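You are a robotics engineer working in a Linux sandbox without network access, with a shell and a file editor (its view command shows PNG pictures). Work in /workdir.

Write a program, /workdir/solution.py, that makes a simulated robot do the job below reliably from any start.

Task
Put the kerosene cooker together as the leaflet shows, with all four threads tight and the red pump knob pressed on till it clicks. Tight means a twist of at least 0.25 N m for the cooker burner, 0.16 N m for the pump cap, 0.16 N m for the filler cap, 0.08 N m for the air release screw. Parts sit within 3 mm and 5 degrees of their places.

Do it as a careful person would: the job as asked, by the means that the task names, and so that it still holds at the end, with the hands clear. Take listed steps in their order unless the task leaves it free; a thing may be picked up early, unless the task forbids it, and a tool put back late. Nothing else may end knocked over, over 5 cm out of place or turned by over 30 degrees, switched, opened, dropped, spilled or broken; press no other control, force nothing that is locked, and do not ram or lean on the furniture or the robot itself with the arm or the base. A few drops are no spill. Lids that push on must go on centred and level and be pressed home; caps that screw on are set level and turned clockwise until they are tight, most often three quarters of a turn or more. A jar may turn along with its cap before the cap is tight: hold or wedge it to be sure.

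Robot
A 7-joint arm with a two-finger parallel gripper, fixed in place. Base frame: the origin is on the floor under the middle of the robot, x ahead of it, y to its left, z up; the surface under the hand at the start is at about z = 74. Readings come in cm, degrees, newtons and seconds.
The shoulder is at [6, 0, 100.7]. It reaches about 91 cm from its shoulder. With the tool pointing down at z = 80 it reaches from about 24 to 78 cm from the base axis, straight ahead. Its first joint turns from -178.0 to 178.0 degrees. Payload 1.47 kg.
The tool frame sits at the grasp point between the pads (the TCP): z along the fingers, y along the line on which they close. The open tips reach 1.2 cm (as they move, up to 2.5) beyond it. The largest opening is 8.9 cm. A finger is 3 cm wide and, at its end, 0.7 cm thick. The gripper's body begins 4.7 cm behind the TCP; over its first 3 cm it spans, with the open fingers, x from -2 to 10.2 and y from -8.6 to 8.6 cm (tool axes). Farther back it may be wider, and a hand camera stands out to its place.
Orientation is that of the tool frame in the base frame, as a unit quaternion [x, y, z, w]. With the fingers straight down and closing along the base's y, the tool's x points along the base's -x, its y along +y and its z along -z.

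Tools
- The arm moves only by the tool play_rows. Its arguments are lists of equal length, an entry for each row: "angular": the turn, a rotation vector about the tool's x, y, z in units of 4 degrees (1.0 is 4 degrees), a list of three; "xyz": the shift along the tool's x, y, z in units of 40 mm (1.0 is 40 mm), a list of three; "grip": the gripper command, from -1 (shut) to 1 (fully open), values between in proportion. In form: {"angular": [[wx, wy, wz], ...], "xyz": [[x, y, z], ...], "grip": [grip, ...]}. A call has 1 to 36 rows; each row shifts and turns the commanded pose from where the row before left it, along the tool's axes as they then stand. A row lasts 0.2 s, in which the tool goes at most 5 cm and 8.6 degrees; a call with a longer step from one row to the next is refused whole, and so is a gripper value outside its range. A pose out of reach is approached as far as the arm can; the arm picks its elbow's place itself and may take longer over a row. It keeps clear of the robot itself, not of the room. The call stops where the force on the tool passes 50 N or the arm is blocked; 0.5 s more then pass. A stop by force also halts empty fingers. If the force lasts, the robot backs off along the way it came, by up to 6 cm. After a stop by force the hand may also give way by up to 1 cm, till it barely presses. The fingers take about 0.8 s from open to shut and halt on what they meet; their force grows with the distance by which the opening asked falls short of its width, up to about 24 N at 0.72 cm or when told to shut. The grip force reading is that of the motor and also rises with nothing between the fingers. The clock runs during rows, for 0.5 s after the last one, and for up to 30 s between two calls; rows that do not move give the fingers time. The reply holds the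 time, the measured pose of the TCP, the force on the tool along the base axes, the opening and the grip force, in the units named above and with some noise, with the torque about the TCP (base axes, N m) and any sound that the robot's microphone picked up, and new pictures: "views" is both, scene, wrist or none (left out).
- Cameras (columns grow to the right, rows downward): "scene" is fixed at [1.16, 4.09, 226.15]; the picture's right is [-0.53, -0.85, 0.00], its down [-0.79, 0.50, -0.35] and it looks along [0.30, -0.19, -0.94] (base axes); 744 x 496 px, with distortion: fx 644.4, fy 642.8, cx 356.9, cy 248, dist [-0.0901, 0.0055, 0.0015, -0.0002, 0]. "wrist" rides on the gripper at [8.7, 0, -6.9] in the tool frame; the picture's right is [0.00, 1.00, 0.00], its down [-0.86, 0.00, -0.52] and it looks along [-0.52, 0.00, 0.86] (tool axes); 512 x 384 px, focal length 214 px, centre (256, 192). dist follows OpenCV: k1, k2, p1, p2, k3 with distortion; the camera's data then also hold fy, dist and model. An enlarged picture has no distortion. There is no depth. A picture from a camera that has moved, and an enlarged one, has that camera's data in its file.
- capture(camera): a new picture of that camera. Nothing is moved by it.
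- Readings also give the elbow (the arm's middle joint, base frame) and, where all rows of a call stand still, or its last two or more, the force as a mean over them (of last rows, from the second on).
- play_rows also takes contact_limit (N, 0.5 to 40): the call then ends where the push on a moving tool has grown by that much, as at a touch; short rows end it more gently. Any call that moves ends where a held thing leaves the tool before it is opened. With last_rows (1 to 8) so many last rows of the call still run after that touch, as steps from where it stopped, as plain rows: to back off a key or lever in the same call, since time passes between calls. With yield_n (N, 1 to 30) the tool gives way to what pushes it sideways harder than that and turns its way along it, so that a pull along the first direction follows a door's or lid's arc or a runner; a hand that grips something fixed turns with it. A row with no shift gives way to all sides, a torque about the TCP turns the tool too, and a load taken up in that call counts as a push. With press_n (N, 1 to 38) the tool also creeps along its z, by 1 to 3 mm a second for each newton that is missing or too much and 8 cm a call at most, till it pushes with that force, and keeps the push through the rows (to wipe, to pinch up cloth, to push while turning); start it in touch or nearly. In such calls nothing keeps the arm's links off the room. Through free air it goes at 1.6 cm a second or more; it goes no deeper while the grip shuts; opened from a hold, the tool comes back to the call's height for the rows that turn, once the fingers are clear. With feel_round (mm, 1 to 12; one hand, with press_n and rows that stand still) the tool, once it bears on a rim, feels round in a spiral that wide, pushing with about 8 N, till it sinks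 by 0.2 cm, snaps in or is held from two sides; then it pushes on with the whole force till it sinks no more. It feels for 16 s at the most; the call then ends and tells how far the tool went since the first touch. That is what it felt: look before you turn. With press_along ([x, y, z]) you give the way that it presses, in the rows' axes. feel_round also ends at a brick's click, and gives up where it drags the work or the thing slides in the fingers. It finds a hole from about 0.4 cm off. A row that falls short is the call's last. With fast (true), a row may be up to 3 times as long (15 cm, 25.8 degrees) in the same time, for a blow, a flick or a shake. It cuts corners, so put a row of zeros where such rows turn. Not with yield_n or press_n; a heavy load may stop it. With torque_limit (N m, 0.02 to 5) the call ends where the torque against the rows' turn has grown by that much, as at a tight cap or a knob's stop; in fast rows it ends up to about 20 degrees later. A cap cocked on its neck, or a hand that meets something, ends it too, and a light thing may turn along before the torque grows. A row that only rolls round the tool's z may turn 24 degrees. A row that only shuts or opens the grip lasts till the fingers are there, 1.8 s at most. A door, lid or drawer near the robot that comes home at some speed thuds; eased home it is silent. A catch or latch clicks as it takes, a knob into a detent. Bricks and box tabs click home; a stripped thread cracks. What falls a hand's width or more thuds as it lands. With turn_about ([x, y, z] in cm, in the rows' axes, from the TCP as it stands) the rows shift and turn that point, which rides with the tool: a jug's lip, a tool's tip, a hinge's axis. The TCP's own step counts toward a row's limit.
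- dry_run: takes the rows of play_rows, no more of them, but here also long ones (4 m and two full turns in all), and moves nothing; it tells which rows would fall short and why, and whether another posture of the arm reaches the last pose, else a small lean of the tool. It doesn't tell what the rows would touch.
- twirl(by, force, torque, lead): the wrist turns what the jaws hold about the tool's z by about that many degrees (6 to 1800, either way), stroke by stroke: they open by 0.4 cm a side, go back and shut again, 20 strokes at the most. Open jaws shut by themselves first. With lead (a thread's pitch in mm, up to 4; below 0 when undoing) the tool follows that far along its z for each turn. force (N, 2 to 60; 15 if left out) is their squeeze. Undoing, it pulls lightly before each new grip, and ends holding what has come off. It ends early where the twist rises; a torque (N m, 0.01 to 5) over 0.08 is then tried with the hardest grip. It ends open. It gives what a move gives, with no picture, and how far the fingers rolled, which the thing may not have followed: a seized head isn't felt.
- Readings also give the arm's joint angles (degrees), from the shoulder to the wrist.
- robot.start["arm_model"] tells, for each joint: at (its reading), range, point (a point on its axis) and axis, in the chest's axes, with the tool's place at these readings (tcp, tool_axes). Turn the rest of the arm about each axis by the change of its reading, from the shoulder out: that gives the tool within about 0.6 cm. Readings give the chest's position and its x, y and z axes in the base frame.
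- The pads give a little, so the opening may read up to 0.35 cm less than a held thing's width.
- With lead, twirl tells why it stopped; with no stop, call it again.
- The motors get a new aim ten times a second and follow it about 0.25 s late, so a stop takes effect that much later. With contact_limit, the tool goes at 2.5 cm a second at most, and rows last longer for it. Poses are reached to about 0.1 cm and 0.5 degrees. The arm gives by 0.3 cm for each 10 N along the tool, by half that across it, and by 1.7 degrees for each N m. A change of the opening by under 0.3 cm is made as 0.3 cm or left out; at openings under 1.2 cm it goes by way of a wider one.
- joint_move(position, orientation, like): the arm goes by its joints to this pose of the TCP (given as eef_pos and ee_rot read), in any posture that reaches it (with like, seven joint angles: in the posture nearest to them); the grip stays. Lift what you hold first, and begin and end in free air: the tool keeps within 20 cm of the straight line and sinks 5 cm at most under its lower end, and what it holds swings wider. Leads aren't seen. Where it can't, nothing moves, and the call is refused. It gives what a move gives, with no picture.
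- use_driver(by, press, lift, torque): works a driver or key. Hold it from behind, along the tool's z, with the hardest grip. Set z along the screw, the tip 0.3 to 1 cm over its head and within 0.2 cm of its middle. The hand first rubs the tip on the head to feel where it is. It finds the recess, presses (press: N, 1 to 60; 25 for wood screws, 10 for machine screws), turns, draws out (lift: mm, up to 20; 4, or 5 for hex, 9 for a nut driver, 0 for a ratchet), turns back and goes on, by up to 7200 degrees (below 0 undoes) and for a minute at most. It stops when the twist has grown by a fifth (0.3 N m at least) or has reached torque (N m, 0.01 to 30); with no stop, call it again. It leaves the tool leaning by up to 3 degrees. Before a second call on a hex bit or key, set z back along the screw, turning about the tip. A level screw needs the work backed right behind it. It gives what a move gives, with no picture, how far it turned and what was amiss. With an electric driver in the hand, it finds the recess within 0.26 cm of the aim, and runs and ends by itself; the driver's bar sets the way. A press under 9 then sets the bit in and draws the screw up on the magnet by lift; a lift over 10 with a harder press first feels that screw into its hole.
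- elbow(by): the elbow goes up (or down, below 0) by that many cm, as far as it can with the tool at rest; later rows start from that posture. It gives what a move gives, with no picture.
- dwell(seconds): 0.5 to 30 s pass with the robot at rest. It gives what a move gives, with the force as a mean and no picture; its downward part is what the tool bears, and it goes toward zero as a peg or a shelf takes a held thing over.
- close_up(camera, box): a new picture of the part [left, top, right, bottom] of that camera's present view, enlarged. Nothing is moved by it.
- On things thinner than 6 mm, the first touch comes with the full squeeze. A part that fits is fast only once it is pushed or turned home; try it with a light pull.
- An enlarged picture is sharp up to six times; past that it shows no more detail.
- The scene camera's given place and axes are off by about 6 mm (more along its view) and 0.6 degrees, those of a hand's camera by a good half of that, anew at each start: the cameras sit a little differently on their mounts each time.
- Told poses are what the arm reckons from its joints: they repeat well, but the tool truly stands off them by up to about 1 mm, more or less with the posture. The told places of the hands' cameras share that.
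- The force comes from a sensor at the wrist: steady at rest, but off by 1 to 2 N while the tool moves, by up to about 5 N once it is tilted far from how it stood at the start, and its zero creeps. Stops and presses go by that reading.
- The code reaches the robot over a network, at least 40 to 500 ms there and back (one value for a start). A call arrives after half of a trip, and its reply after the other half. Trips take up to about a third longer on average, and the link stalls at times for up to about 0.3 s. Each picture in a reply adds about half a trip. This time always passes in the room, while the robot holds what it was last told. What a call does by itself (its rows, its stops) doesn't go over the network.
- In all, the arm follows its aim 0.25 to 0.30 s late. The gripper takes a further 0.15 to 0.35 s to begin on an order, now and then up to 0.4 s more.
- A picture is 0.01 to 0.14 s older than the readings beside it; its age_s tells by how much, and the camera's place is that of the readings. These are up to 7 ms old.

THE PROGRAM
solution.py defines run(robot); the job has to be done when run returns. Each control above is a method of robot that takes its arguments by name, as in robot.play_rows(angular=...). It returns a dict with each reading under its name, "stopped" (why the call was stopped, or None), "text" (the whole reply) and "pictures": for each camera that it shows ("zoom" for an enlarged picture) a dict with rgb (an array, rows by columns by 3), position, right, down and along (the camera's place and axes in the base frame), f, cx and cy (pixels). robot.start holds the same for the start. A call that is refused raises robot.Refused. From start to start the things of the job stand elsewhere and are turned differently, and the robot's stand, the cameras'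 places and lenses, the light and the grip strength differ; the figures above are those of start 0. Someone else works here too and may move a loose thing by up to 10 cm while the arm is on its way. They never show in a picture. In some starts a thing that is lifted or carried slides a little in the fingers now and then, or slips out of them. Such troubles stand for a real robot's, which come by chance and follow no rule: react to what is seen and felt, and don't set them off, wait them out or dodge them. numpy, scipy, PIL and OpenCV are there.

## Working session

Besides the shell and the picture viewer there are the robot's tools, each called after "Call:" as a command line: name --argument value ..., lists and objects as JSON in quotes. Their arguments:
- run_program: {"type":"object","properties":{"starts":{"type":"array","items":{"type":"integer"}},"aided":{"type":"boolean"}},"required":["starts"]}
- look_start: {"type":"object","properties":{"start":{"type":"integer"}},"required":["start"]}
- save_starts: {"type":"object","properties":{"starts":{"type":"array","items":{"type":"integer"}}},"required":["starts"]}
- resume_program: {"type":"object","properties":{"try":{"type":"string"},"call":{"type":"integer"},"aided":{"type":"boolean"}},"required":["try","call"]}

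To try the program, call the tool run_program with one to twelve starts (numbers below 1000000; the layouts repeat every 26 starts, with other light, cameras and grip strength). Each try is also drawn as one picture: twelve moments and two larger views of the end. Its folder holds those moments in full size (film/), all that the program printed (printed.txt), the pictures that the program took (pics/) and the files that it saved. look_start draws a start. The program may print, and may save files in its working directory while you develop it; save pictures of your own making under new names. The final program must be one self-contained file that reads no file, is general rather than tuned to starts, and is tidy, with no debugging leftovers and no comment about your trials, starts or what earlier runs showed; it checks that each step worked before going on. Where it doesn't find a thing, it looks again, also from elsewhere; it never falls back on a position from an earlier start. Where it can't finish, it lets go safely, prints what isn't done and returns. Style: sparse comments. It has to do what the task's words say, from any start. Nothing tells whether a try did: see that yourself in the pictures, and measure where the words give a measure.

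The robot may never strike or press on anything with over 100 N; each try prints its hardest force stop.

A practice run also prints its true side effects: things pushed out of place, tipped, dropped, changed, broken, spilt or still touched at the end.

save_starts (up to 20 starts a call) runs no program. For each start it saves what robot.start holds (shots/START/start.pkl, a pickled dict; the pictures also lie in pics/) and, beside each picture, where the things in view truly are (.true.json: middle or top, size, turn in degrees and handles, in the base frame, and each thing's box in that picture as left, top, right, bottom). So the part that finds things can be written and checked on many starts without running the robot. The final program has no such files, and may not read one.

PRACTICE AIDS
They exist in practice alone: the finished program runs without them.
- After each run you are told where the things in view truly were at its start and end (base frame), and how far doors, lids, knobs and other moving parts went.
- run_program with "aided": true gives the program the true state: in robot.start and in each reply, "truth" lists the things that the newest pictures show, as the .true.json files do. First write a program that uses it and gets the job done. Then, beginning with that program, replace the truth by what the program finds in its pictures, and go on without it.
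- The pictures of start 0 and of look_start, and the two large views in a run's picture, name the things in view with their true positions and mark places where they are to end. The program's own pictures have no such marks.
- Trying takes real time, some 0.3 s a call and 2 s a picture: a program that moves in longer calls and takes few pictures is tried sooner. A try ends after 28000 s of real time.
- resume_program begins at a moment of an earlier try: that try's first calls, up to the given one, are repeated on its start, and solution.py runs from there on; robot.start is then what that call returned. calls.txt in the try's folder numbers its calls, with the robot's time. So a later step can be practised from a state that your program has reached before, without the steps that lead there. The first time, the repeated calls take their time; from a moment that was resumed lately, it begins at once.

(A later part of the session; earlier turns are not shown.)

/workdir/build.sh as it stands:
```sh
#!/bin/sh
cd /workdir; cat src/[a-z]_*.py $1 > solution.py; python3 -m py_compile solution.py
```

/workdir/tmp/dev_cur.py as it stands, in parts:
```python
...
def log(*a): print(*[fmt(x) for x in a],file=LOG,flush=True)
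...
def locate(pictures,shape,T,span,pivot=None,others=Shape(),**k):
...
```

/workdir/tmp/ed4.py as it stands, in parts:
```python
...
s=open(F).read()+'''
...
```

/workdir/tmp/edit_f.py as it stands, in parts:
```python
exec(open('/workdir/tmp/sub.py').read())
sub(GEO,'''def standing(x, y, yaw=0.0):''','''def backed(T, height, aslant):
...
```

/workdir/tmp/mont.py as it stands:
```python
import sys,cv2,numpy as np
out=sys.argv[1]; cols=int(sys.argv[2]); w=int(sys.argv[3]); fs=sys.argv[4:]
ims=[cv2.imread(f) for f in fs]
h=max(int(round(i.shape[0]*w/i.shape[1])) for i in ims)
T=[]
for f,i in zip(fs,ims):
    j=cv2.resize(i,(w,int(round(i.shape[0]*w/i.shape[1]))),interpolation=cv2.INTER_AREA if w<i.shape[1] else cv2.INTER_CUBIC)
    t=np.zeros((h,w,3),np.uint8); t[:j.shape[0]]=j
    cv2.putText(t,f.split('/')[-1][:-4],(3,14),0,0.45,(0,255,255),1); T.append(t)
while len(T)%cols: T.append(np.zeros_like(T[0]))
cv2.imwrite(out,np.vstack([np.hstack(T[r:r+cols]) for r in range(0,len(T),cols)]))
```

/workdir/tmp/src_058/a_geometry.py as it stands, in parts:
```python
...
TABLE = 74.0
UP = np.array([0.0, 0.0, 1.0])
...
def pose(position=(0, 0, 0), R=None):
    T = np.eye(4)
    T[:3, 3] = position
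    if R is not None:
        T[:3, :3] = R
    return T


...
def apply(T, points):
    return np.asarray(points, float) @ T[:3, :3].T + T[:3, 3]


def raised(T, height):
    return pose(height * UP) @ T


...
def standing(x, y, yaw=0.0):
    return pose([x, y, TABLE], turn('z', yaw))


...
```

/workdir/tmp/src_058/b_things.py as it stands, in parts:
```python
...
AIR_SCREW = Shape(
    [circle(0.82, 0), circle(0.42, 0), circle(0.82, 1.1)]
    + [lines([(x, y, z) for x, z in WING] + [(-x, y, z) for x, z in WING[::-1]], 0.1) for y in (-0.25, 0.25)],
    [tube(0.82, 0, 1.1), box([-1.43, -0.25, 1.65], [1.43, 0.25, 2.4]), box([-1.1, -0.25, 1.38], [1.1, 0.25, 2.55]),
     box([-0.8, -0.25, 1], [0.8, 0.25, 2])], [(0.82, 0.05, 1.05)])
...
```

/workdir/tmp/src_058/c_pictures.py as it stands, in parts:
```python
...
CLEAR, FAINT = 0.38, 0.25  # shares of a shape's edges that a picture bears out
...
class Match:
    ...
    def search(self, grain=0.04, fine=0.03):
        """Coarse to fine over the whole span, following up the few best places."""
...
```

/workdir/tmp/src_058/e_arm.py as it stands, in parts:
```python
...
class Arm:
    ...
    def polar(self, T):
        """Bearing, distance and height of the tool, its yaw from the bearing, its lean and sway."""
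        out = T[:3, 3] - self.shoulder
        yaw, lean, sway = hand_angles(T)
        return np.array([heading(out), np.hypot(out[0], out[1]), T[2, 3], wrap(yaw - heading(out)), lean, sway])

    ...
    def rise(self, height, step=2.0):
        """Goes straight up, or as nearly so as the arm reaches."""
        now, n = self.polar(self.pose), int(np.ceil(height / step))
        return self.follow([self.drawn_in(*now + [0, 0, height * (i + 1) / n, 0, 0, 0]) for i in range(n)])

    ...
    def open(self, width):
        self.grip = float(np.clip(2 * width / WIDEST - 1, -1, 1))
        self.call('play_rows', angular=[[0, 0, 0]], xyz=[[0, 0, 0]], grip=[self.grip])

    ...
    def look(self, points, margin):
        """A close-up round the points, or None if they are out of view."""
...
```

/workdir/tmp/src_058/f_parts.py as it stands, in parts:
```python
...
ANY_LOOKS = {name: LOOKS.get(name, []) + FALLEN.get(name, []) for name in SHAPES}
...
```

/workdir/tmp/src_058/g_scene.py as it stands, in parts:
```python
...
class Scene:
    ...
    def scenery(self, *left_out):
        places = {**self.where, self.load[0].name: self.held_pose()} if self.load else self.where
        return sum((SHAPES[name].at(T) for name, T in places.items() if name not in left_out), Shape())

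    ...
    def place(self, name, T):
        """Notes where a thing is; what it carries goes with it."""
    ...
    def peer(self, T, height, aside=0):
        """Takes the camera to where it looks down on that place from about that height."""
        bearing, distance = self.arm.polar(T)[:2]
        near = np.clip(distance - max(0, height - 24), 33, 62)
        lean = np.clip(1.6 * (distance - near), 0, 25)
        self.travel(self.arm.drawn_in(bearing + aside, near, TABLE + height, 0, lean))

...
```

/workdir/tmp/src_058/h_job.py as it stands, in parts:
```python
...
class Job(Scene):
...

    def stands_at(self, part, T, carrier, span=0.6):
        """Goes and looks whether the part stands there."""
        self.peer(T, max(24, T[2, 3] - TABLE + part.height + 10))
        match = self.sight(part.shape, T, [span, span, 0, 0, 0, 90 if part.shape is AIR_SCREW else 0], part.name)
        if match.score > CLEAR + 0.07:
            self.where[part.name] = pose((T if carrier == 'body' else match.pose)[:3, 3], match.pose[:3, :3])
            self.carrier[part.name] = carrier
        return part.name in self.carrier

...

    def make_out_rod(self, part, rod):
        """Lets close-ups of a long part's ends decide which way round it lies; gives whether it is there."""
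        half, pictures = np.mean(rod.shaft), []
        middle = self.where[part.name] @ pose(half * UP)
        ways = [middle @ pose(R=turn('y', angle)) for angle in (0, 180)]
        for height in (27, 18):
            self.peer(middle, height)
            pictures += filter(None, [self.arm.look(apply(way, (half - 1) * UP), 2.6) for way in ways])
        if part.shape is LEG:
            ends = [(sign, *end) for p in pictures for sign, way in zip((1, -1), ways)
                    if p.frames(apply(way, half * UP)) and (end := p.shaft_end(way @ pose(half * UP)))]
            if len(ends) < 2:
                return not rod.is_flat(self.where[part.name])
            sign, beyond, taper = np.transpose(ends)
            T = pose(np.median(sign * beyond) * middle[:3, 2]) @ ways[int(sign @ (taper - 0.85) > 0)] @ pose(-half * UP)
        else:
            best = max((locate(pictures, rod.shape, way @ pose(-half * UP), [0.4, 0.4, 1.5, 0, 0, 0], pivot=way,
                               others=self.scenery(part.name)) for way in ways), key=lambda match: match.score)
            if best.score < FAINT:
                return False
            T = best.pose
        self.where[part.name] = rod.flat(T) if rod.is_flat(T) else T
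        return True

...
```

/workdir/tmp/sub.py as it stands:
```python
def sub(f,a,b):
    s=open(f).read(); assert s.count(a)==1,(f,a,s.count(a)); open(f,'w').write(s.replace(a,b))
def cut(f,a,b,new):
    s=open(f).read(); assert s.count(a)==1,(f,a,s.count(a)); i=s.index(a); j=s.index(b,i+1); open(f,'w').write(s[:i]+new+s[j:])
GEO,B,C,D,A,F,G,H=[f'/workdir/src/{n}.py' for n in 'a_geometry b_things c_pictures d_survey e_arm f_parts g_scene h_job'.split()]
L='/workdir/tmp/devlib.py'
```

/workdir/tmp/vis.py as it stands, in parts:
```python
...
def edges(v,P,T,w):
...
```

Call:
run_program --starts '[9,10,11,16,18,20]' --aided true

```text
start 9: the program ran to its end; ended at 2492 s after 1054 calls; force stops 0; side effects: none; picture: runs/058_start9/film.png
truly, at the start (base frame, cm): kerosene cooker body middle [34.4, 46.4, 80.1], turned -35.0 degrees; spirit cup middle [-9.4, 63.8, 74.7], turned 150.0 degrees; inner burner cap middle [12.3, 42.5, 75.2], turned -149.0 degrees; outer burner cap middle [-1.1, 54.7, 75.6], turned 158.0 degrees; wind ring middle [5.1, 47.4, 75.3], turned -157.0 degrees; cooker leg middle [7.2, 72.3, 81.6], turned -16.0 degrees; cooker leg middle [12.3, 70.8, 81.6], turned -16.0 degrees; cooker leg middle [17.4, 69.3, 81.6], turned -16.0 degrees; cooker leg middle [22.5, 67.8, 81.6], turned -16.0 degrees; pan support middle [56.4, 23.8, 75.0], turned 123.0 degrees; pump plunger middle [40.6, 15.4, 79.5], turned -34.0 degrees; cooker burner middle [17.5, 39.0, 76.9], turned 135.0 degrees; pump cap middle [53.8, 7.0, 74.7], turned 147.0 degrees; pump knob middle [29.5, 19.6, 75.0], turned -68.0 degrees; filler cap middle [24.2, 25.2, 74.8], turned 35.0 degrees; air release screw middle [47.4, 5.6, 74.7], turned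 -160.0 degrees
truly, at the end (base frame, cm): kerosene cooker body middle [34.4, 46.3, 80.1], turned -34.0 degrees; spirit cup middle [28.8, 50.2, 79.9], turned 132.0 degrees; inner burner cap middle [12.3, 42.5, 75.2], turned -149.0 degrees; outer burner cap middle [-1.1, 54.7, 75.6], turned 158.0 degrees; wind ring middle [5.1, 47.4, 75.3], turned -157.0 degrees; cooker leg middle [39.3, 52.1, 82.2], turned -50.0 degrees; cooker leg middle [30.8, 39.7, 82.2], turned -50.0 degrees; cooker leg middle [26.9, 60.5, 82.2], turned -20.0 degrees; cooker leg middle [18.4, 48.2, 82.2], turned -19.0 degrees; pan support middle [28.8, 50.2, 89.0], turned 146.0 degrees; pump plunger middle [46.4, 45.4, 84.9], turned -20.0 degrees; cooker burner middle [24.1, 49.2, 76.3], turned 170.0 degrees; pump cap middle [46.4, 45.4, 86.2], turned -161.0 degrees; pump knob middle [57.6, 28.4, 75.0], turned 42.0 degrees; filler cap middle [37.5, 42.3, 74.8], turned -89.0 degrees; air release screw middle [47.4, 5.6, 74.7], turned -160.0 degrees

start 10: the program ran to its end; ended at 2777 s after 1670 calls; force stops 0; side effects: none; picture: runs/058_start10/film.png
truly, at the start (base frame, cm): kerosene cooker body middle [42.0, 43.9, 80.1], turned -42.0 degrees; spirit cup middle [21.3, 53.6, 74.7], turned 133.0 degrees; inner burner cap middle [3.6, 53.6, 75.2], turned 56.0 degrees; outer burner cap middle [11.9, 46.9, 75.6], turned 18.0 degrees; wind ring middle [29.8, 31.3, 75.3], turned -48.0 degrees; cooker leg middle [4.4, 71.3, 81.6], turned -38.0 degrees; cooker leg middle [8.5, 68.1, 81.6], turned -38.0 degrees; cooker leg middle [12.8, 64.7, 81.6], turned -38.0 degrees; cooker leg middle [16.9, 61.4, 81.6], turned -38.0 degrees; pan support middle [68.8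, 22.0, 75.0], turned 26.0 degrees; pump plunger middle [49.9, 14.5, 79.5], turned -79.0 degrees; cooker burner middle [23.1, 69.7, 76.9], turned -164.0 degrees; pump cap middle [55.0, 4.1, 74.7], turned 140.0 degrees; pump knob middle [34.1, 12.1, 75.0], turned 7.0 degrees; filler cap middle [34.5, 21.6, 74.8], turned 53.0 degrees; air release screw middle [40.0, 16.0, 74.7], turned 128.0 degrees
truly, at the end (base frame, cm): kerosene cooker body middle [42.0, 43.7, 80.5], turned -41.0 degrees; spirit cup middle [32.8, 49.0, 74.7], turned 150.0 degrees; inner burner cap middle [3.6, 53.6, 75.2], turned 56.0 degrees; outer burner cap middle [11.9, 46.9, 75.6], turned 18.0 degrees; wind ring middle [29.8, 31.3, 75.3], turned -48.0 degrees; cooker leg middle [47.6, 48.8, 82.6], turned -87.0 degrees; cooker leg middle [37.7, 37.6, 82.6], turned -72.0 degrees; cooker leg middle [36.3, 58.7, 83.0], turned -33.0 degrees; cooker leg middle [26.4, 47.4, 83.0], turned -63.0 degrees; pan support middle [68.8, 22.0, 75.0], turned 26.0 degrees; cooker burner middle [36.2, 53.8, 76.5], turned -161.0 degrees; pump cap middle [53.9, 41.3, 86.3], turned 60.0 degrees; pump knob middle [54.0, 41.2, 89.8], turned -158.0 degrees; filler cap middle [49.7, 36.4, 86.3], turned -121.0 degrees; air release screw middle [40.0, 16.0, 74.7], turned 128.0 degrees; leaflet middle [53.5, 67.8, 87.3], turned -45.0 degrees

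start 11: the program ran to its end; ended at 2563 s after 1212 calls; force stops 0; side effects: none; picture: runs/058_start11/film.png
truly, at the start (base frame, cm): kerosene cooker body middle [44.9, 43.1, 80.1], turned -55.0 degrees; spirit cup middle [40.8, 22.5, 74.7], turned 69.0 degrees; inner burner cap middle [18.2, 52.9, 75.2], turned -119.0 degrees; outer burner cap middle [11.8, 62.8, 75.6], turned -85.0 degrees; wind ring middle [24.9, 72.1, 75.3], turned -27.0 degrees; cooker leg middle [13.5, 72.1, 81.6], turned -45.0 degrees; cooker leg middle [17.3, 68.4, 81.6], turned -45.0 degrees; cooker leg middle [21.1, 64.5, 81.6], turned -45.0 degrees; cooker leg middle [24.8, 60.8, 81.6], turned -45.0 degrees; pan support middle [67.4, 18.7, 75.0], turned 138.0 degrees; pump plunger middle [52.5, 10.7, 79.5], turned -28.0 degrees; cooker burner middle [2.5, 58.3, 76.9], turned 168.0 degrees; pump cap middle [57.6, -1.6, 74.7], turned 28.0 degrees; pump knob middle [48.0, 17.5, 75.0], turned -20.0 degrees; filler cap middle [49.5, 2.8, 74.8], turned -81.0 degrees; air release screw middle [70.3, 3.1, 74.7], turned 3.0 degrees
truly, at the end (base frame, cm): kerosene cooker body middle [44.9, 43.2, 80.1], turned -55.0 degrees; spirit cup middle [44.0, 38.6, 76.1], turned 74.0 degrees; outer burner cap middle [41.1, 48.8, 85.7], turned -28.0 degrees; wind ring middle [40.9, 48.7, 85.1], turned 57.0 degrees; cooker leg middle [51.5, 46.8, 82.2], turned -85.0 degrees; cooker leg middle [39.1, 38.3, 82.2], turned -70.0 degrees; cooker leg middle [42.9, 59.2, 82.2], turned -55.0 degrees; cooker leg middle [30.6, 50.6, 82.2], turned -55.0 degrees; pan support middle [41.0, 48.7, 89.0], turned 125.0 degrees; cooker burner middle [41.0, 48.7, 82.4], turned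 175.0 degrees; pump cap middle [55.7, 38.0, 86.2], turned 76.0 degrees; pump knob middle [55.8, 38.0, 89.7], turned 37.0 degrees; filler cap middle [50.5, 34.3, 86.2], turned 41.0 degrees; air release screw middle [70.3, 3.1, 74.7], turned 3.0 degrees; leaflet middle [73.3, 56.2, 87.3], turned -54.0 degrees; wooden plunger holder middle [52.5, 10.7, 76.0], turned -28.0 degrees

start 16: the program ran to its end; ended at 2865 s after 1225 calls; force stops 0; side effects: none; picture: runs/058_start16/film.png
truly, at the start (base frame, cm): kerosene cooker body middle [48.1, 33.2, 80.1], turned 50.0 degrees; spirit cup middle [41.1, 54.6, 74.7], turned -176.0 degrees; inner burner cap middle [6.6, 50.9, 75.2], turned 123.0 degrees; outer burner cap middle [22.6, 44.5, 75.6], turned 70.0 degrees; wind ring middle [16.8, 68.7, 75.3], turned 22.0 degrees; cooker leg middle [21.8, 61.5, 81.6], turned -50.0 degrees; cooker leg middle [25.2, 57.4, 81.6], turned -50.0 degrees; cooker leg middle [28.6, 53.3, 81.6], turned -50.0 degrees; cooker leg middle [32.0, 49.2, 81.6], turned -50.0 degrees; pan support middle [74.9, 17.1, 75.0], turned -47.0 degrees; pump plunger middle [55.6, 16.3, 79.5], turned -52.0 degrees; cooker burner middle [24.2, 33.9, 76.9], turned 54.0 degrees; pump cap middle [87.0, 5.6, 74.7], turned 142.0 degrees; pump knob middle [59.3, 5.7, 75.0], turned -112.0 degrees; filler cap middle [67.5, -6.6, 74.8], turned -145.0 degrees; air release screw middle [55.5, -0.4, 74.7], turned 148.0 degrees
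truly, at the end (base frame, cm): kerosene cooker body middle [48.1, 33.2, 80.1], turned 50.0 degrees; spirit cup middle [43.8, 28.0, 79.9], turned 45.0 degrees; inner burner cap middle [43.1, 35.7, 75.2], turned -103.0 degrees; outer burner cap middle [31.5, 40.2, 75.6], turned 84.0 degrees; wind ring middle [43.8, 28.0, 85.1], turned -156.0 degrees; cooker leg middle [42.8, 38.6, 82.2], turned -70.0 degrees; cooker leg middle [54.4, 29.0, 82.2], turned -85.0 degrees; cooker leg middle [33.2, 27.0, 82.2], turned -70.0 degrees; cooker leg middle [44.7, 17.4, 82.2], turned -100.0 degrees; pan support middle [43.8, 28.0, 89.0], turned -40.0 degrees; cooker burner middle [43.8, 28.0, 82.4], turned -111.0 degrees; pump cap middle [50.2, 45.0, 86.2], turned -166.0 degrees; pump knob middle [50.2, 45.0, 89.7], turned -22.0 degrees; filler cap middle [55.1, 40.9, 86.2], turned -167.0 degrees; air release screw middle [55.5, -0.4, 74.7], turned 148.0 degrees; leaflet middle [76.9, 56.2, 87.3], turned -47.0 degrees

start 18: the program ran to its end; ended at 1984 s after 1026 calls; force stops 0; side effects: none; picture: runs/058_start18/film.png
truly, at the start (base frame, cm): kerosene cooker body middle [47.5, 43.8, 80.1], turned -39.0 degrees; spirit cup middle [13.0, 53.2, 74.7], turned -113.0 degrees; inner burner cap middle [32.4, 70.4, 75.2], turned 107.0 degrees; outer burner cap middle [23.6, 49.5, 75.6], turned -72.0 degrees; wind ring middle [36.9, 30.1, 75.3], turned 15.0 degrees; cooker leg middle [21.9, 70.7, 81.6], turned -45.0 degrees; cooker leg middle [25.7, 67.0, 81.6], turned -45.0 degrees; cooker leg middle [29.5, 63.1, 81.6], turned -45.0 degrees; cooker leg middle [33.2, 59.4, 81.6], turned -45.0 degrees; pan support middle [77.1, 25.9, 75.0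], turned -134.0 degrees; pump plunger middle [55.8, 11.8, 79.5], turned -17.0 degrees; cooker burner middle [13.4, 67.0, 76.9], turned 130.0 degrees; pump cap middle [67.9, 1.8, 74.7], turned 92.0 degrees; pump knob middle [46.9, 21.0, 75.0], turned 2.0 degrees; filler cap middle [64.6, 14.0, 74.8], turned -68.0 degrees; air release screw middle [54.8, 22.3, 74.7], turned -140.0 degrees
truly, at the end (base frame, cm): kerosene cooker body middle [47.4, 43.8, 80.1], turned -39.0 degrees; spirit cup middle [42.2, 48.0, 79.9], turned -78.0 degrees; inner burner cap middle [42.2, 48.1, 85.3], turned 51.0 degrees; outer burner cap middle [43.7, 44.7, 75.9], turned 51.0 degrees; wind ring middle [42.2, 48.0, 85.1], turned -83.0 degrees; cooker leg middle [52.7, 49.2, 82.2], turned -69.0 degrees; cooker leg middle [43.3, 37.5, 82.2], turned -69.0 degrees; cooker leg middle [41.0, 58.6, 82.2], turned -54.0 degrees; cooker leg middle [31.6, 46.9, 82.2], turned -39.0 degrees; pan support middle [42.2, 48.1, 89.0], turned -129.0 degrees; cooker burner middle [42.2, 48.1, 82.4], turned 124.0 degrees; pump cap middle [59.3, 41.9, 86.2], turned 140.0 degrees; pump knob middle [59.3, 41.9, 89.7], turned 47.0 degrees; filler cap middle [55.3, 36.9, 86.2], turned 48.0 degrees; air release screw middle [54.8, 22.3, 74.7], turned -140.0 degrees; leaflet middle [66.1, 64.6, 87.3], turned -38.0 degrees

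start 20: the program ran to its end; ended at 2984 s after 1533 calls; force stops 0; side effects: none; picture: runs/058_start20/film.png
truly, at the start (base frame, cm): kerosene cooker body middle [52.8, 35.2, 80.1], turned 42.0 degrees; spirit cup middle [43.4, 49.6, 74.7], turned -24.0 degrees; inner burner cap middle [33.5, 39.1, 75.2], turned -159.0 degrees; outer burner cap middle [27.1, 33.4, 75.6], turned 67.0 degrees; wind ring middle [24.3, 43.5, 75.3], turned 135.0 degrees; cooker leg middle [20.0, 63.9, 81.6], turned -20.0 degrees; cooker leg middle [25.0, 62.1, 81.6], turned -20.0 degrees; cooker leg middle [30.0, 60.2, 81.6], turned -20.0 degrees; cooker leg middle [35.0, 58.4, 81.6], turned -20.0 degrees; pan support middle [75.3, 22.0, 75.0], turned -106.0 degrees; pump plunger middle [61.0, 11.1, 79.5], turned -19.0 degrees; cooker burner middle [9.0, 53.4, 76.9], turned -7.0 degrees; pump cap middle [87.1, 9.0, 74.7], turned -135.0 degrees; pump knob middle [78.0, -1.8, 75.0], turned 42.0 degrees; filler cap middle [62.1, 1.0, 74.8], turned 136.0 degrees; air release screw middle [70.7, 5.8, 74.7], turned 130.0 degrees
truly, at the end (base frame, cm): kerosene cooker body middle [50.2, 33.2, 80.1], turned 43.0 degrees; spirit cup middle [45.2, 28.6, 79.9], turned -67.0 degrees; inner burner cap middle [45.4, 23.3, 75.2], turned 3.0 degrees; outer burner cap middle [35.1, 32.8, 75.6], turned 66.0 degrees; wind ring middle [45.3, 28.6, 85.1], turned 119.0 degrees; cooker leg middle [45.7, 39.2, 82.2], turned -62.0 degrees; cooker leg middle [55.8, 28.2, 82.2], turned -62.0 degrees; cooker leg middle [34.6, 29.0, 82.2], turned -48.0 degrees; cooker leg middle [44.8, 18.0, 82.2], turned -63.0 degrees; pan support middle [49.2, 27.6, 79.6], turned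 -48.0 degrees; cooker burner middle [45.2, 28.6, 82.4], turned -70.0 degrees; pump cap middle [53.8, 44.6, 86.2], turned -165.0 degrees; pump knob middle [53.8, 44.7, 89.7], turned 98.0 degrees; filler cap middle [58.2, 39.9, 86.2], turned 104.0 degrees; air release screw middle [70.7, 5.8, 74.7], turned 130.0 degrees; leaflet middle [68.5, 65.9, 87.3], turned -44.0 degrees
```

```bash
cd /workdir; for d in runs/058_*; do echo $d; grep RESULT $d/log.txt | grep -v ' - => ok' | cut -c8-130; done
```

```text
runs/058_start10
spirit cup tilt 15 cz 1.4 gap 2.0 went 4 => FAILED the spirit cup is not where it was 656 s
burner tilt 67 cz 2.3 gap 3.1 went 1 => FAILED search 626 s
leg 2 - => FAILED search 485 s
filler cap tilt 180 cz 0.8 gap 3.6 went 12 => ok 272 s
pump cap tilt 180 cz 0.7 gap 2.0 went 7 => ok 259 s
knob tilt 90 cz 1.3 gap 3.3 went 8 => ok 209 s
runs/058_start11
spirit cup tilt 35 cz 2.1 gap 2.0 went 8 => FAILED the spirit cup is not where it was 646 s
burner tilt 67 cz 2.3 gap 3.5 went 10 => ok 451 s
inner cap tilt 0 cz 1.2 gap 3.9 went 7 => ok 130 s
outer cap tilt 90 cz 1.9 gap 6.8 went 10 => ok 232 s
wind ring tilt 90 cz 2.8 gap 3.8 went 10 => ok 255 s
pan support tilt 0 cz 1.0 gap 9.0 went 5 => ok 140 s
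filler cap tilt 0 cz 0.8 gap 4.3 went 4 => ok 147 s
pump cap tilt 0 cz 0.7 gap 7.4 went 4 => ok 134 s
knob tilt 0 cz 1.0 gap 5.5 went 7 => ok 132 s
runs/058_start16
spirit cup tilt 90 cz 2.7 gap 2.3 went 9 => ok 659 s
burner tilt 180 cz 2.9 gap 6.6 went 14 => ok 433 s
inner cap tilt 90 cz 1.2 gap 1.7 went 8 => FAILED the inner cap is not where it was 464 s
outer cap tilt 180 cz 1.6 gap 5.2 went 12 => FAILED the outer cap is not where it was 138 s
wind ring tilt 180 cz 1.3 gap 11.0 went 10 => ok 165 s
pan support tilt 0 cz 1.0 gap 10.4 went 6 => ok 146 s
filler cap tilt 0 cz 0.8 gap 9.5 went 8 => ok 153 s
pump cap tilt 0 cz 0.7 gap 16.3 went 8 => ok 170 s
knob tilt 0 cz 1.0 gap 4.1 went 7 => ok 156 s
runs/058_start18
spirit cup tilt 0 cz 0.7 gap 3.2 went 7 => ok 174 s
burner tilt 67 cz 2.3 gap 12.7 went 16 => ok 416 s
inner cap tilt 0 cz 1.2 gap 4.1 went 3 => ok 133 s
outer cap tilt 90 cz 1.9 gap 2.0 went 6 => FAILED the outer cap is not where it was 111 s
wind ring tilt 180 cz 1.3 gap 6.1 went 12 => ok 179 s
pan support tilt 0 cz 1.0 gap 9.0 went 11 => ok 136 s
filler cap tilt 180 cz 0.8 gap 14.3 went 28 => ok 278 s
pump cap tilt 0 cz 0.7 gap 10.9 went 7 => ok 125 s
knob tilt 0 cz 1.0 gap 7.7 went 5 => ok 132 s
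runs/058_start20
spirit cup tilt 0 cz 0.7 gap 4.1 went 10 => ok 332 s
burner tilt 0 cz 2.9 gap 2.3 went 6 => ok 237 s
inner cap tilt 88 cz 1.2 gap 2.5 went 5 => FAILED the inner cap is not where it was 726 s
outer cap tilt 0 cz 1.6 gap 2.1 went 6 => FAILED the outer cap is not where it was 114 s
wind ring tilt 0 cz 1.3 gap 12.7 went 13 => ok 149 s
pan support tilt 27 cz 5.6 gap 1.4 went 4 => FAILED search 582 s
filler cap tilt 0 cz 0.8 gap 9.4 went 11 => ok 147 s
pump cap tilt 0 cz 0.7 gap 6.2 went 5 => ok 140 s
knob tilt 89 cz 1.3 gap 5.7 went 1 => ok 249 s
runs/058_start9
spirit cup tilt 0 cz 0.7 gap 7.5 went 7 => ok 282 s
burner tilt 68 cz 2.3 gap 2.9 went 5 => FAILED the burner is not where it was 608 s
pan support tilt 0 cz 1.0 gap 13.3 went 5 => ok 150 s
filler cap tilt 180 cz 0.8 gap 2.0 went 6 => FAILED search 701 s
pump cap tilt 0 cz 0.7 gap 10.6 went 7 => ok 138 s
knob tilt 0 cz 1.0 gap 14.3 went 18 => FAILED the knob did not click 243 s
```

```bash
cd /workdir; cat > tmp/dr.sh <<'EOF'
#!/bin/sh
# dr.sh run 'part' n : compact log from the drop on
awk -v n="$2" '$0~"^DROP "n{f=1} $0~"^RESULT "n{f=0} f' /workdir/runs/$1/log.txt | grep -E "DROP|-- plan|-- note|stopped in|fell|blocked|^$2:${4:+|$4}" | sed -E "s/[0-9.]+s rows/r/; s/M \[[^]]*\]//; s/\[.q.,[^]]*\]//; s/: the force on the tool chang//; s/[0-9.]+cpu//; s/np.float64//g; s/(\.[0-9])[0-9]{5,}/\1/g; s/'contact_limit'/c/; s/, /,/g; s/\.0([],])/\1/g; s/$2/@/g; s/ +/ /g" | cut -c1-130 | head -$3
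EOF
chmod +x tmp/dr.sh; tmp/dr.sh 058_start16 'outer cap' 12 fit; tmp/dr.sh 058_start18 'outer cap' 9 fit; tmp/dr.sh 058_start9 knob 14 'fit|press_n'
```

```text
DROP @ tilt 180 cz 1.6 gap 5.2 went 12 at [31.5,40.2,75.6] inbody [1,17]
@: the @ is not where it was
 fit 97 @ score 0.49 n 145 x [0.55,0.59] at [44.38,28.61,84.1]
 fit 98 @ score 0.56 n 138 x [0.48,0.4] at [44.32,28.41,84.1]
@: the @ is not where it was
 fit 99 @ score 0.5 n 145 x [0.6,0.64] at [44.43,28.65,84.1]
 fit 100 @ score 0.56 n 138 x [0.5,0.36] at [44.33,28.38,84.1]
@: the @ is not where it was
 fit 101 @ score 0.49 n 145 x [0.57,0.63] at [44.4,28.64,84.1]
 fit 102 @ score 0.55 n 138 x [0.47,0.39] at [44.3,28.4,84.1]
@: the @ is not where it was
 fit 103 @ score 0.49 n 145 x [0.6,0.64] at [44.43,28.65,84.1]
DROP @ tilt 90 cz 1.9 gap 2.0 went 6 at [41.5,42,75.9] inbody [3,-5]
@: the @ is not where it was
 fit 53 @ score 0.48 n 145 x [0.61,0.54] at [42.83,48.7,84.1]
 fit 54 @ score 0.55 n 138 x [0.34,0.43] at [42.56,48.59,84.1]
@: the @ is not where it was
 fit 55 @ score 0.48 n 145 x [0.54,0.5] at [42.76,48.66,84.1]
 fit 56 @ score 0.56 n 138 x [0.34,0.41] at [42.56,48.57,84.1]
@: the @ is not where it was
 fit 57 @ score 0.48 n 145 x [0.56,0.52] at [42.77,48.68,84.1]
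DROP @ tilt 0 cz 1.0 gap 14.3 went 18 at [57.6,28.4,75] inbody [36,-2]
@: the @ is not where it was
 fit 142 @ score 0.48 n 113 x [0.56,0.62] at [46.92,45.95,88.95]
 . 976 r 10 {'press_n': 20} [46.45,45.45,92.12] F [-1.84,-4.92,15.66] o 0.0 21.5 
 . 977 r 10 {'press_n': 30} [46.45,45.44,92.11] F [-5.55,-9.15,28.71] o 0.0 22.0 
 . 978 r 10 {'press_n': 38} [46.45,45.44,92.11] F [-8.54,-12.65,37.22] o 0.0 21.6 
@: the @ did not click
 . 986 r 10 {'press_n': 20} [46.54,45.45,92.13] F [-1.2,-3.38,15.45] o 0.0 22.0 
 . 987 r 10 {'press_n': 30} [46.53,45.45,92.12] F [-5.84,-8.51,28.89] o 0.0 22.3 
 . 988 r 10 {'press_n': 38} [46.53,45.45,92.12] F [-8.91,-12.14,37.21] o 0.0 22.3 
@: the @ did not click
 . 1002 r 10 {'press_n': 20} [46.48,45.51,92.08] F [-1.03,-3.79,15.59] o 0.0 22.0 
 . 1003 r 10 {'press_n': 30} [46.48,45.51,92.09] F [-5.35,-9.12,28.92] o 0.0 22.3 
 . 1004 r 10 {'press_n': 38} [46.48,45.51,92.09] F [-8.44,-12.78,37.23] o 0.0 21.9 
```

```bash
cd /workdir && python3 - <<'EOF'
exec(open('/workdir/tmp/sub.py').read())
cut(H,'''    def stands_at(self''','''    def make_out_rod(''','''    def two_views(self, T, height, points, margin):
        """Close-ups of the points from either side of that place."""
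        pictures = []
        for aside in (-10, 10):
            self.peer(T, height, aside)
            pictures += filter(None, [self.arm.look(points, margin)])
        return pictures

    def stands_at(self, part, T, carrier, span=0.6):
        """Goes and looks whether the part stands there."""
        pictures = self.two_views(T, max(24, T[2, 3] - TABLE + part.height + 10), apply(T, part.shape.edges[:, :3]),
                                  span + 0.3)
        match = locate(pictures, part.shape, T, [span, span, 0, 0, 0, 90 if part.shape is AIR_SCREW else 0],
                       others=self.scenery(part.name))
        if match.score > CLEAR + 0.07 and (carrier != 'body' or np.hypot(*match.x[:2]) < 0.4):
            self.where[part.name] = pose((T if carrier == 'body' else match.pose)[:3, 3], match.pose[:3, :3])
            self.carrier[part.name] = carrier
        return part.name in self.carrier

    def make_out(self, part):
        """Looks from two sides at how a part stands or lies on the table; gives whether it is there."""
        half, fits = part.height / 2 * UP, []
        middle = apply(self.where[part.name], half)
        spot = standing(middle[0], middle[1], self.arm.polar(pose(middle))[0] - 90)
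        pictures = self.two_views(spot, 23, middle, 2 + max(part.radius, part.height / 2))
        for looks in ANY_LOOKS[part.name]:
            if not looks.shaft:
                T = spot @ pose(apply(looks.rest, half) * [-1, -1, 0]) @ looks.rest
                fits.append(locate(pictures, looks.shape, T, [2, 2, 0, 0, 0, looks.spin], pivot=spot,
                                   others=self.scenery(part.name)))
        best = max(fits, key=lambda match: match.score)
        self.where[part.name] = best.pose
        return best.score > CLEAR

''')
EOF
tmp/dr.sh 058_start16 'inner cap' 8; tmp/dr.sh 058_start20 'inner cap' 8; tmp/dr.sh 058_start9 burner 8; tmp/dr.sh 058_start9 'filler cap' 6; python3 tmp/mont.py tmp/m.png 4 380 runs/058_start16/drop_innercap.png runs/058_start20/drop_innercap.png runs/058_start9/drop_burner.png runs/058_start10/drop_burner.png runs/058_start10/drop_spiritcup.png runs/058_start11/drop_spiritcup.png runs/058_start9/drop_fillercap.png runs/058_start20/drop_pansupport.png
```

```text
DROP @ tilt 90 cz 1.2 gap 1.7 went 8 at [43.1,35.7,75.2] inbody [5,5]
@: the @ is not where it was
-- note 527 missing [] {'@': [41.8,36.1,78,90]} 
-- plan @ ((0,(0.0)),[44,52,77,33,0,-0]) 
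 . 545 r 10 {c: 6} [43.23,36.35,79.21] F [0.3,-0.1,0.3] o 4.08 0.0 ['stopped in row 5e']
@: the @ is not where it was
-- note 562 missing [] {'@': [41.8,36.1,77,90]} 
-- plan @ ((0,(0.0)),[44,52,77,33,0,-0]) 
DROP @ tilt 88 cz 1.2 gap 2.5 went 5 at [45.4,23.3,75.2] inbody [-3,-4]
@: the @ is not where it was
-- note 342 missing [] {'@': [45.6,22.1,-176,90]} 
-- note 365 missing [] {'@': [34.7,29.5,0,180]} 
-- note 388 missing [] {'@': [42.4,20.9,130,90]} 
@: the @ is not where it was
-- note 416 missing [] {'@': [45.6,22.1,-176,90]} 
-- note 439 missing [] {'@': [34.7,29.5,0,180]} 
DROP @ tilt 68 cz 2.3 gap 2.9 went 5 at [24,49.2,76.3] inbody [-3,-3]
@: the @ is not where it was
-- note 251 missing [] {'@': [23.8,46.5,177,68]} 
-- plan @ ((0,(0.9)),[70,53,77,-74,-0,-0]) 
 . 269 r 21 {c: 6} [23.95,49.39,78.32] F [-0.4,-0.5,1.4] o 7.92 0.0 ['stopped in row 19']
@: the @ is not where it was
-- note 287 missing [] {'@': [23.8,46.5,177,68]} 
-- plan @ ((0,0),[71,53,78,6,2,-23]) 
DROP @ tilt 180 cz 0.8 gap 2.0 went 6 at [37.5,42.3,74.8] inbody [12,-1]
@: the @ is not where it was
-- note 566 missing [] {'@': [12.3,51.6,0,180]} 
-- note 589 missing [] {'@': [4.1,49.2,46,90]} 
-- note 612 missing ['@'] {} 
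-- note 653 missing [] {'@': [39.2,44.9,-20,90]} 
```

View /workdir/tmp/m.png

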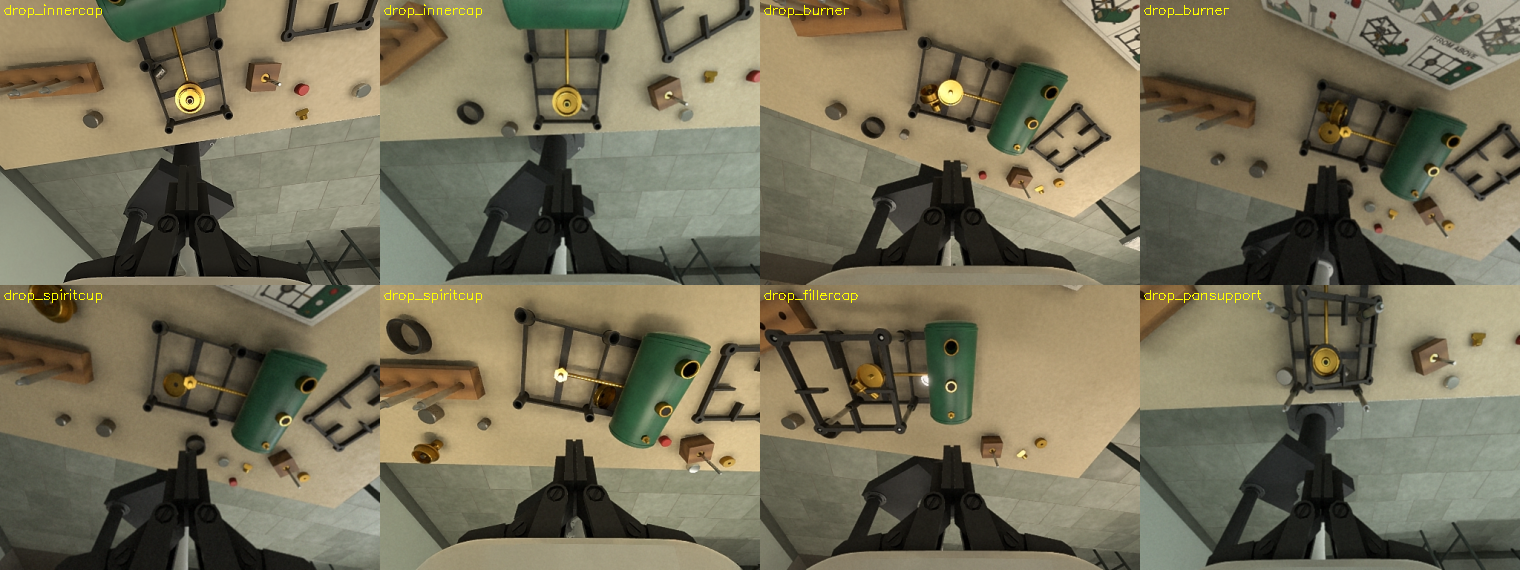

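```bash
cd /workdir && cat > tmp/seat_test.py <<'EOF'

_do3=Job.do
def probe(job,part,T,carrier,want):
    w,c=dict(job.where),dict(job.carrier); job.carrier.pop(part.name,None); job.where[part.name]=T
    job.arm.rise(np.clip(TABLE+30-job.arm.pose[2,3],0.1,8),1.0)
    got=job.stands_at(part,T,carrier); job.where,job.carrier=w,c
    log('PROBE',part.name,carrier,'want',want,'got',got,'' if got==want else 'WRONG')
def do3(job,part):
    seat=lambda:raised(job.where['body']@part.seat,part.loose)
    stand=job.carrier.get(part.name); hole=job.where[part.name]
    if part.name in ('leg 1','leg 3','plunger'): probe(job,part,hole,stand,True)
    if part.name not in ('leg 2','leg 3'): probe(job,part,seat(),'body',False)
    put=Job.put_on
    def put_on(s,p):
        put(s,p); s.arm.rise(6); probe(s,p,seat(),'body',True)
    if part.name not in ('leg 2','leg 3'): Job.put_on=put_on
    try: _do3(job,part)
    finally: Job.put_on=put
    if part.name in ('leg 1','leg 3','plunger'): probe(job,part,hole,stand,False)
Job.do=do3
EOF
cat tmp/devlib.py tmp/seat_test.py > tmp/dev_cur.py && ./build.sh tmp/dev_cur.py
```

```text
(no output)
```

Call:
run_program --starts '[16,9,21]' --aided true

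```text
start 16: the program ran to its end; ended at 2098 s after 1011 calls; force stops 0; side effects: none; picture: runs/059_start16/film.png
truly, at the start (base frame, cm): kerosene cooker body middle [48.1, 33.2, 80.1], turned 50.0 degrees; spirit cup middle [41.1, 54.6, 74.7], turned -176.0 degrees; inner burner cap middle [6.6, 50.9, 75.2], turned 123.0 degrees; outer burner cap middle [22.6, 44.5, 75.6], turned 70.0 degrees; wind ring middle [16.8, 68.7, 75.3], turned 22.0 degrees; cooker leg middle [21.8, 61.5, 81.6], turned -50.0 degrees; cooker leg middle [25.2, 57.4, 81.6], turned -50.0 degrees; cooker leg middle [28.6, 53.3, 81.6], turned -50.0 degrees; cooker leg middle [32.0, 49.2, 81.6], turned -50.0 degrees; pan support middle [74.9, 17.1, 75.0], turned -47.0 degrees; pump plunger middle [55.6, 16.3, 79.5], turned -52.0 degrees; cooker burner middle [24.2, 33.9, 76.9], turned 54.0 degrees; pump cap middle [87.0, 5.6, 74.7], turned 142.0 degrees; pump knob middle [59.3, 5.7, 75.0], turned -112.0 degrees; filler cap middle [67.5, -6.6, 74.8], turned -145.0 degrees; air release screw middle [55.5, -0.4, 74.7], turned 148.0 degrees
truly, at the end (base frame, cm): kerosene cooker body middle [48.1, 33.2, 80.1], turned 50.0 degrees; spirit cup middle [43.8, 28.0, 79.9], turned 160.0 degrees; outer burner cap middle [43.8, 28.0, 85.7], turned 0.0 degrees; wind ring middle [43.9, 28.0, 85.1], turned -18.0 degrees; cooker leg middle [42.8, 38.6, 82.2], turned -70.0 degrees; cooker leg middle [54.3, 29.0, 82.2], turned -85.0 degrees; cooker leg middle [33.2, 27.1, 82.2], turned -70.0 degrees; cooker leg middle [44.7, 17.4, 82.2], turned -100.0 degrees; pan support middle [43.8, 28.0, 89.0], turned -40.0 degrees; pump plunger middle [50.2, 45.1, 84.9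], turned -25.0 degrees; cooker burner middle [43.8, 28.0, 82.4], turned 11.0 degrees; pump cap middle [50.2, 45.1, 86.0], turned -160.0 degrees; pump knob middle [50.2, 45.1, 89.7], turned -62.0 degrees; filler cap middle [55.1, 40.9, 85.9], turned -163.0 degrees; air release screw middle [59.9, 37.0, 86.5], turned -55.0 degrees; leaflet middle [76.9, 56.2, 87.3], turned -47.0 degrees
The cooker is put together.

start 9: the program ran to its end; ended at 2126 s after 1030 calls; force stops 0; side effects: none; picture: runs/059_start9/film.png
truly, at the start (base frame, cm): kerosene cooker body middle [34.4, 46.4, 80.1], turned -35.0 degrees; spirit cup middle [-9.4, 63.8, 74.7], turned 150.0 degrees; inner burner cap middle [12.3, 42.5, 75.2], turned -149.0 degrees; outer burner cap middle [-1.1, 54.7, 75.6], turned 158.0 degrees; wind ring middle [5.1, 47.4, 75.3], turned -157.0 degrees; cooker leg middle [7.2, 72.3, 81.6], turned -16.0 degrees; cooker leg middle [12.3, 70.8, 81.6], turned -16.0 degrees; cooker leg middle [17.4, 69.3, 81.6], turned -16.0 degrees; cooker leg middle [22.5, 67.8, 81.6], turned -16.0 degrees; pan support middle [56.4, 23.8, 75.0], turned 123.0 degrees; pump plunger middle [40.6, 15.4, 79.5], turned -34.0 degrees; cooker burner middle [17.5, 39.0, 76.9], turned 135.0 degrees; pump cap middle [53.8, 7.0, 74.7], turned 147.0 degrees; pump knob middle [29.5, 19.6, 75.0], turned -68.0 degrees; filler cap middle [24.2, 25.2, 74.8], turned 35.0 degrees; air release screw middle [47.4, 5.6, 74.7], turned -160.0 degrees
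truly, at the end (base frame, cm): kerosene cooker body middle [34.4, 46.3, 80.1], turned -35.0 degrees; spirit cup middle [28.9, 50.2, 79.9], turned 131.0 degrees; outer burner cap middle [28.9, 50.2, 85.7], turned 139.0 degrees; wind ring middle [28.9, 50.2, 85.1], turned -176.0 degrees; cooker leg middle [39.3, 52.1, 82.2], turned -50.0 degrees; cooker leg middle [30.8, 39.7, 82.2], turned -50.0 degrees; cooker leg middle [26.9, 60.6, 82.2], turned -20.0 degrees; cooker leg middle [18.4, 48.2, 82.2], turned -9.0 degrees; pan support middle [28.9, 50.2, 89.0], turned 145.0 degrees; pump plunger middle [46.4, 45.3, 84.9], turned -4.0 degrees; cooker burner middle [28.9, 50.2, 82.4], turned 110.0 degrees; pump cap middle [46.4, 45.3, 86.0], turned -165.0 degrees; pump knob middle [46.4, 45.3, 89.7], turned -57.0 degrees; filler cap middle [42.8, 40.1, 85.9], turned 38.0 degrees; air release screw middle [39.3, 35.0, 86.5], turned -48.0 degrees; leaflet middle [65.0, 61.1, 87.3], turned -49.0 degrees
spirit cup: the spirit cup is not where it was
The cooker is put together.

start 21: the program ran to its end; ended at 2055 s after 1047 calls; force stops 0; side effects: none; picture: runs/059_start21/film.png
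truly, at the start (base frame, cm): kerosene cooker body middle [57.3, 8.9, 80.1], turned 3.0 degrees; spirit cup middle [52.2, 51.8, 74.7], turned -175.0 degrees; inner burner cap middle [72.1, 52.2, 75.2], turned -140.0 degrees; outer burner cap middle [40.6, 55.0, 75.6], turned 108.0 degrees; wind ring middle [51.0, 36.3, 75.3], turned -140.0 degrees; cooker leg middle [62.2, 43.9, 81.6], turned -83.0 degrees; cooker leg middle [62.8, 38.7, 81.6], turned -83.0 degrees; cooker leg middle [63.5, 33.3, 81.6], turned -83.0 degrees; cooker leg middle [64.1, 28.0, 81.6], turned -83.0 degrees; pan support middle [63.3, -14.1, 75.0], turned -86.0 degrees; pump plunger middle [44.1, -19.9, 79.5], turned -116.0 degrees; cooker burner middle [52.1, 24.9, 76.9], turned 172.0 degrees; pump cap middle [54.7, -37.9, 74.7], turned 138.0 degrees; pump knob middle [47.6, -5.2, 75.0], turned -107.0 degrees; filler cap middle [66.3, -26.9, 74.8], turned -98.0 degrees; air release screw middle [40.7, -35.2, 74.7], turned 156.0 degrees
truly, at the end (base frame, cm): kerosene cooker body middle [57.3, 8.8, 80.1], turned 3.0 degrees; spirit cup middle [50.5, 8.4, 79.9], turned 157.0 degrees; outer burner cap middle [50.6, 8.5, 85.7], turned 66.0 degrees; wind ring middle [50.5, 8.5, 85.1], turned -167.0 degrees; cooker leg middle [57.7, 16.4, 82.2], turned -102.0 degrees; cooker leg middle [58.4, 1.4, 82.2], turned -116.0 degrees; cooker leg middle [42.7, 15.6, 82.2], turned -102.0 degrees; cooker leg middle [43.5, 0.6, 82.2], turned -102.0 degrees; pan support middle [50.5, 8.6, 89.0], turned -87.0 degrees; cooker burner middle [50.5, 8.5, 82.4], turned 129.0 degrees; pump cap middle [67.4, 15.4, 86.0], turned -155.0 degrees; pump knob middle [67.4, 15.3, 89.7], turned -90.0 degrees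; filler cap middle [67.7, 9.0, 85.9], turned 12.0 degrees; air release screw middle [68.1, 2.8, 86.5], turned -87.0 degrees; leaflet middle [88.7, 16.2, 87.3], turned -81.0 degrees; wooden leg holder middle [63.2, 36.0, 75.8], turned -83.0 degrees
The cooker is put together.
```

```bash
cd /workdir; python3 - <<'EOF'
import re,glob,collections
R=collections.OrderedDict()
for f in sorted(glob.glob('runs/059_*/log.txt')):
    L=open(f).read().split('\n')
    for i,l in enumerate(L):
        if l.startswith('PROBE'):
            m=re.search(r'score ([-\d.]+) n \d+ x \[([-\d.]+), ([-\d.]+)',L[i-1]); k=l[6:l.index(' got')].replace(' want','')
            R.setdefault(k,[]).append(f"{m.group(1)}/{(float(m.group(2))**2+float(m.group(3))**2)**.5:.1f}"+('!' if 'WRONG' in l else ''))
for k,v in R.items(): print(k,*v)
EOF
```

```text
spirit cup body False 0.07/0.4 0.07/0.7 0.1/0.7
spirit cup body True 0.64/0.1 0.61/0.1 0.62/0.1
burner body False 0.07/0.6 0.07/0.7 0.09/0.8
burner body True 0.68/0.0 0.72/0.0 0.69/0.0
inner cap body False 0.14/0.8 0.16/0.7 0.14/0.8
inner cap body True 0.78/0.1 0.79/0.1 0.78/0.0
outer cap body False 0.12/0.4 0.17/0.1 0.18/0.4
outer cap body True 0.7/0.0 0.69/0.1 0.57/0.1
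wind ring body False 0.24/0.8 0.25/0.5 0.19/0.5
wind ring body True 0.64/0.1 0.64/0.1 0.63/0.1
leg 1 holder True 0.71/0.1 0.67/0.1 0.68/0.1
leg 1 body False 0.08/0.6 0.06/0.7 0.12/0.7
leg 1 body True 0.71/0.0 0.74/0.0 0.73/0.0
leg 1 holder False 0.04/0.1 0.06/0.1 0.12/0.7
leg 3 holder True 0.7/0.0 0.66/0.1 0.67/0.1
leg 3 holder False 0.1/0.9 0.08/0.1 0.15/0.2
leg 4 body False 0.07/0.5 0.06/0.5 0.06/0.7
leg 4 body True 0.69/0.0 0.69/0.0 0.66/0.0
pan support body False 0.06/0.2 0.06/0.6 0.08/0.7
pan support body True 0.65/0.0 0.64/0.1 0.66/0.1
air screw body False 0.13/0.1 0.11/0.7 0.15/0.8
air screw body True 0.59/0.0 0.6/0.0 0.59/0.0
filler cap body False 0.12/0.7 0.09/0.4 0.09/0.7
filler cap body True 0.56/0.0 0.53/0.1 0.55/0.0
plunger block True 0.64/0.1 0.67/0.1 0.65/0.0
plunger body False 0.13/0.9 0.05/0.4 0.05/0.8
plunger body True 0.66/0.0 0.6/0.1 0.69/0.1
plunger block False 0.08/0.0 0.09/0.1 0.09/0.0
pump cap body False 0.16/0.1 0.22/0.1 0.16/0.1
pump cap body True 0.55/0.1 0.58/0.0 0.61/0.1
knob body False 0.02/0.7 0.01/0.6 -0.0/0.7
knob body True 0.75/0.0 0.72/0.1 0.68/0.1
```

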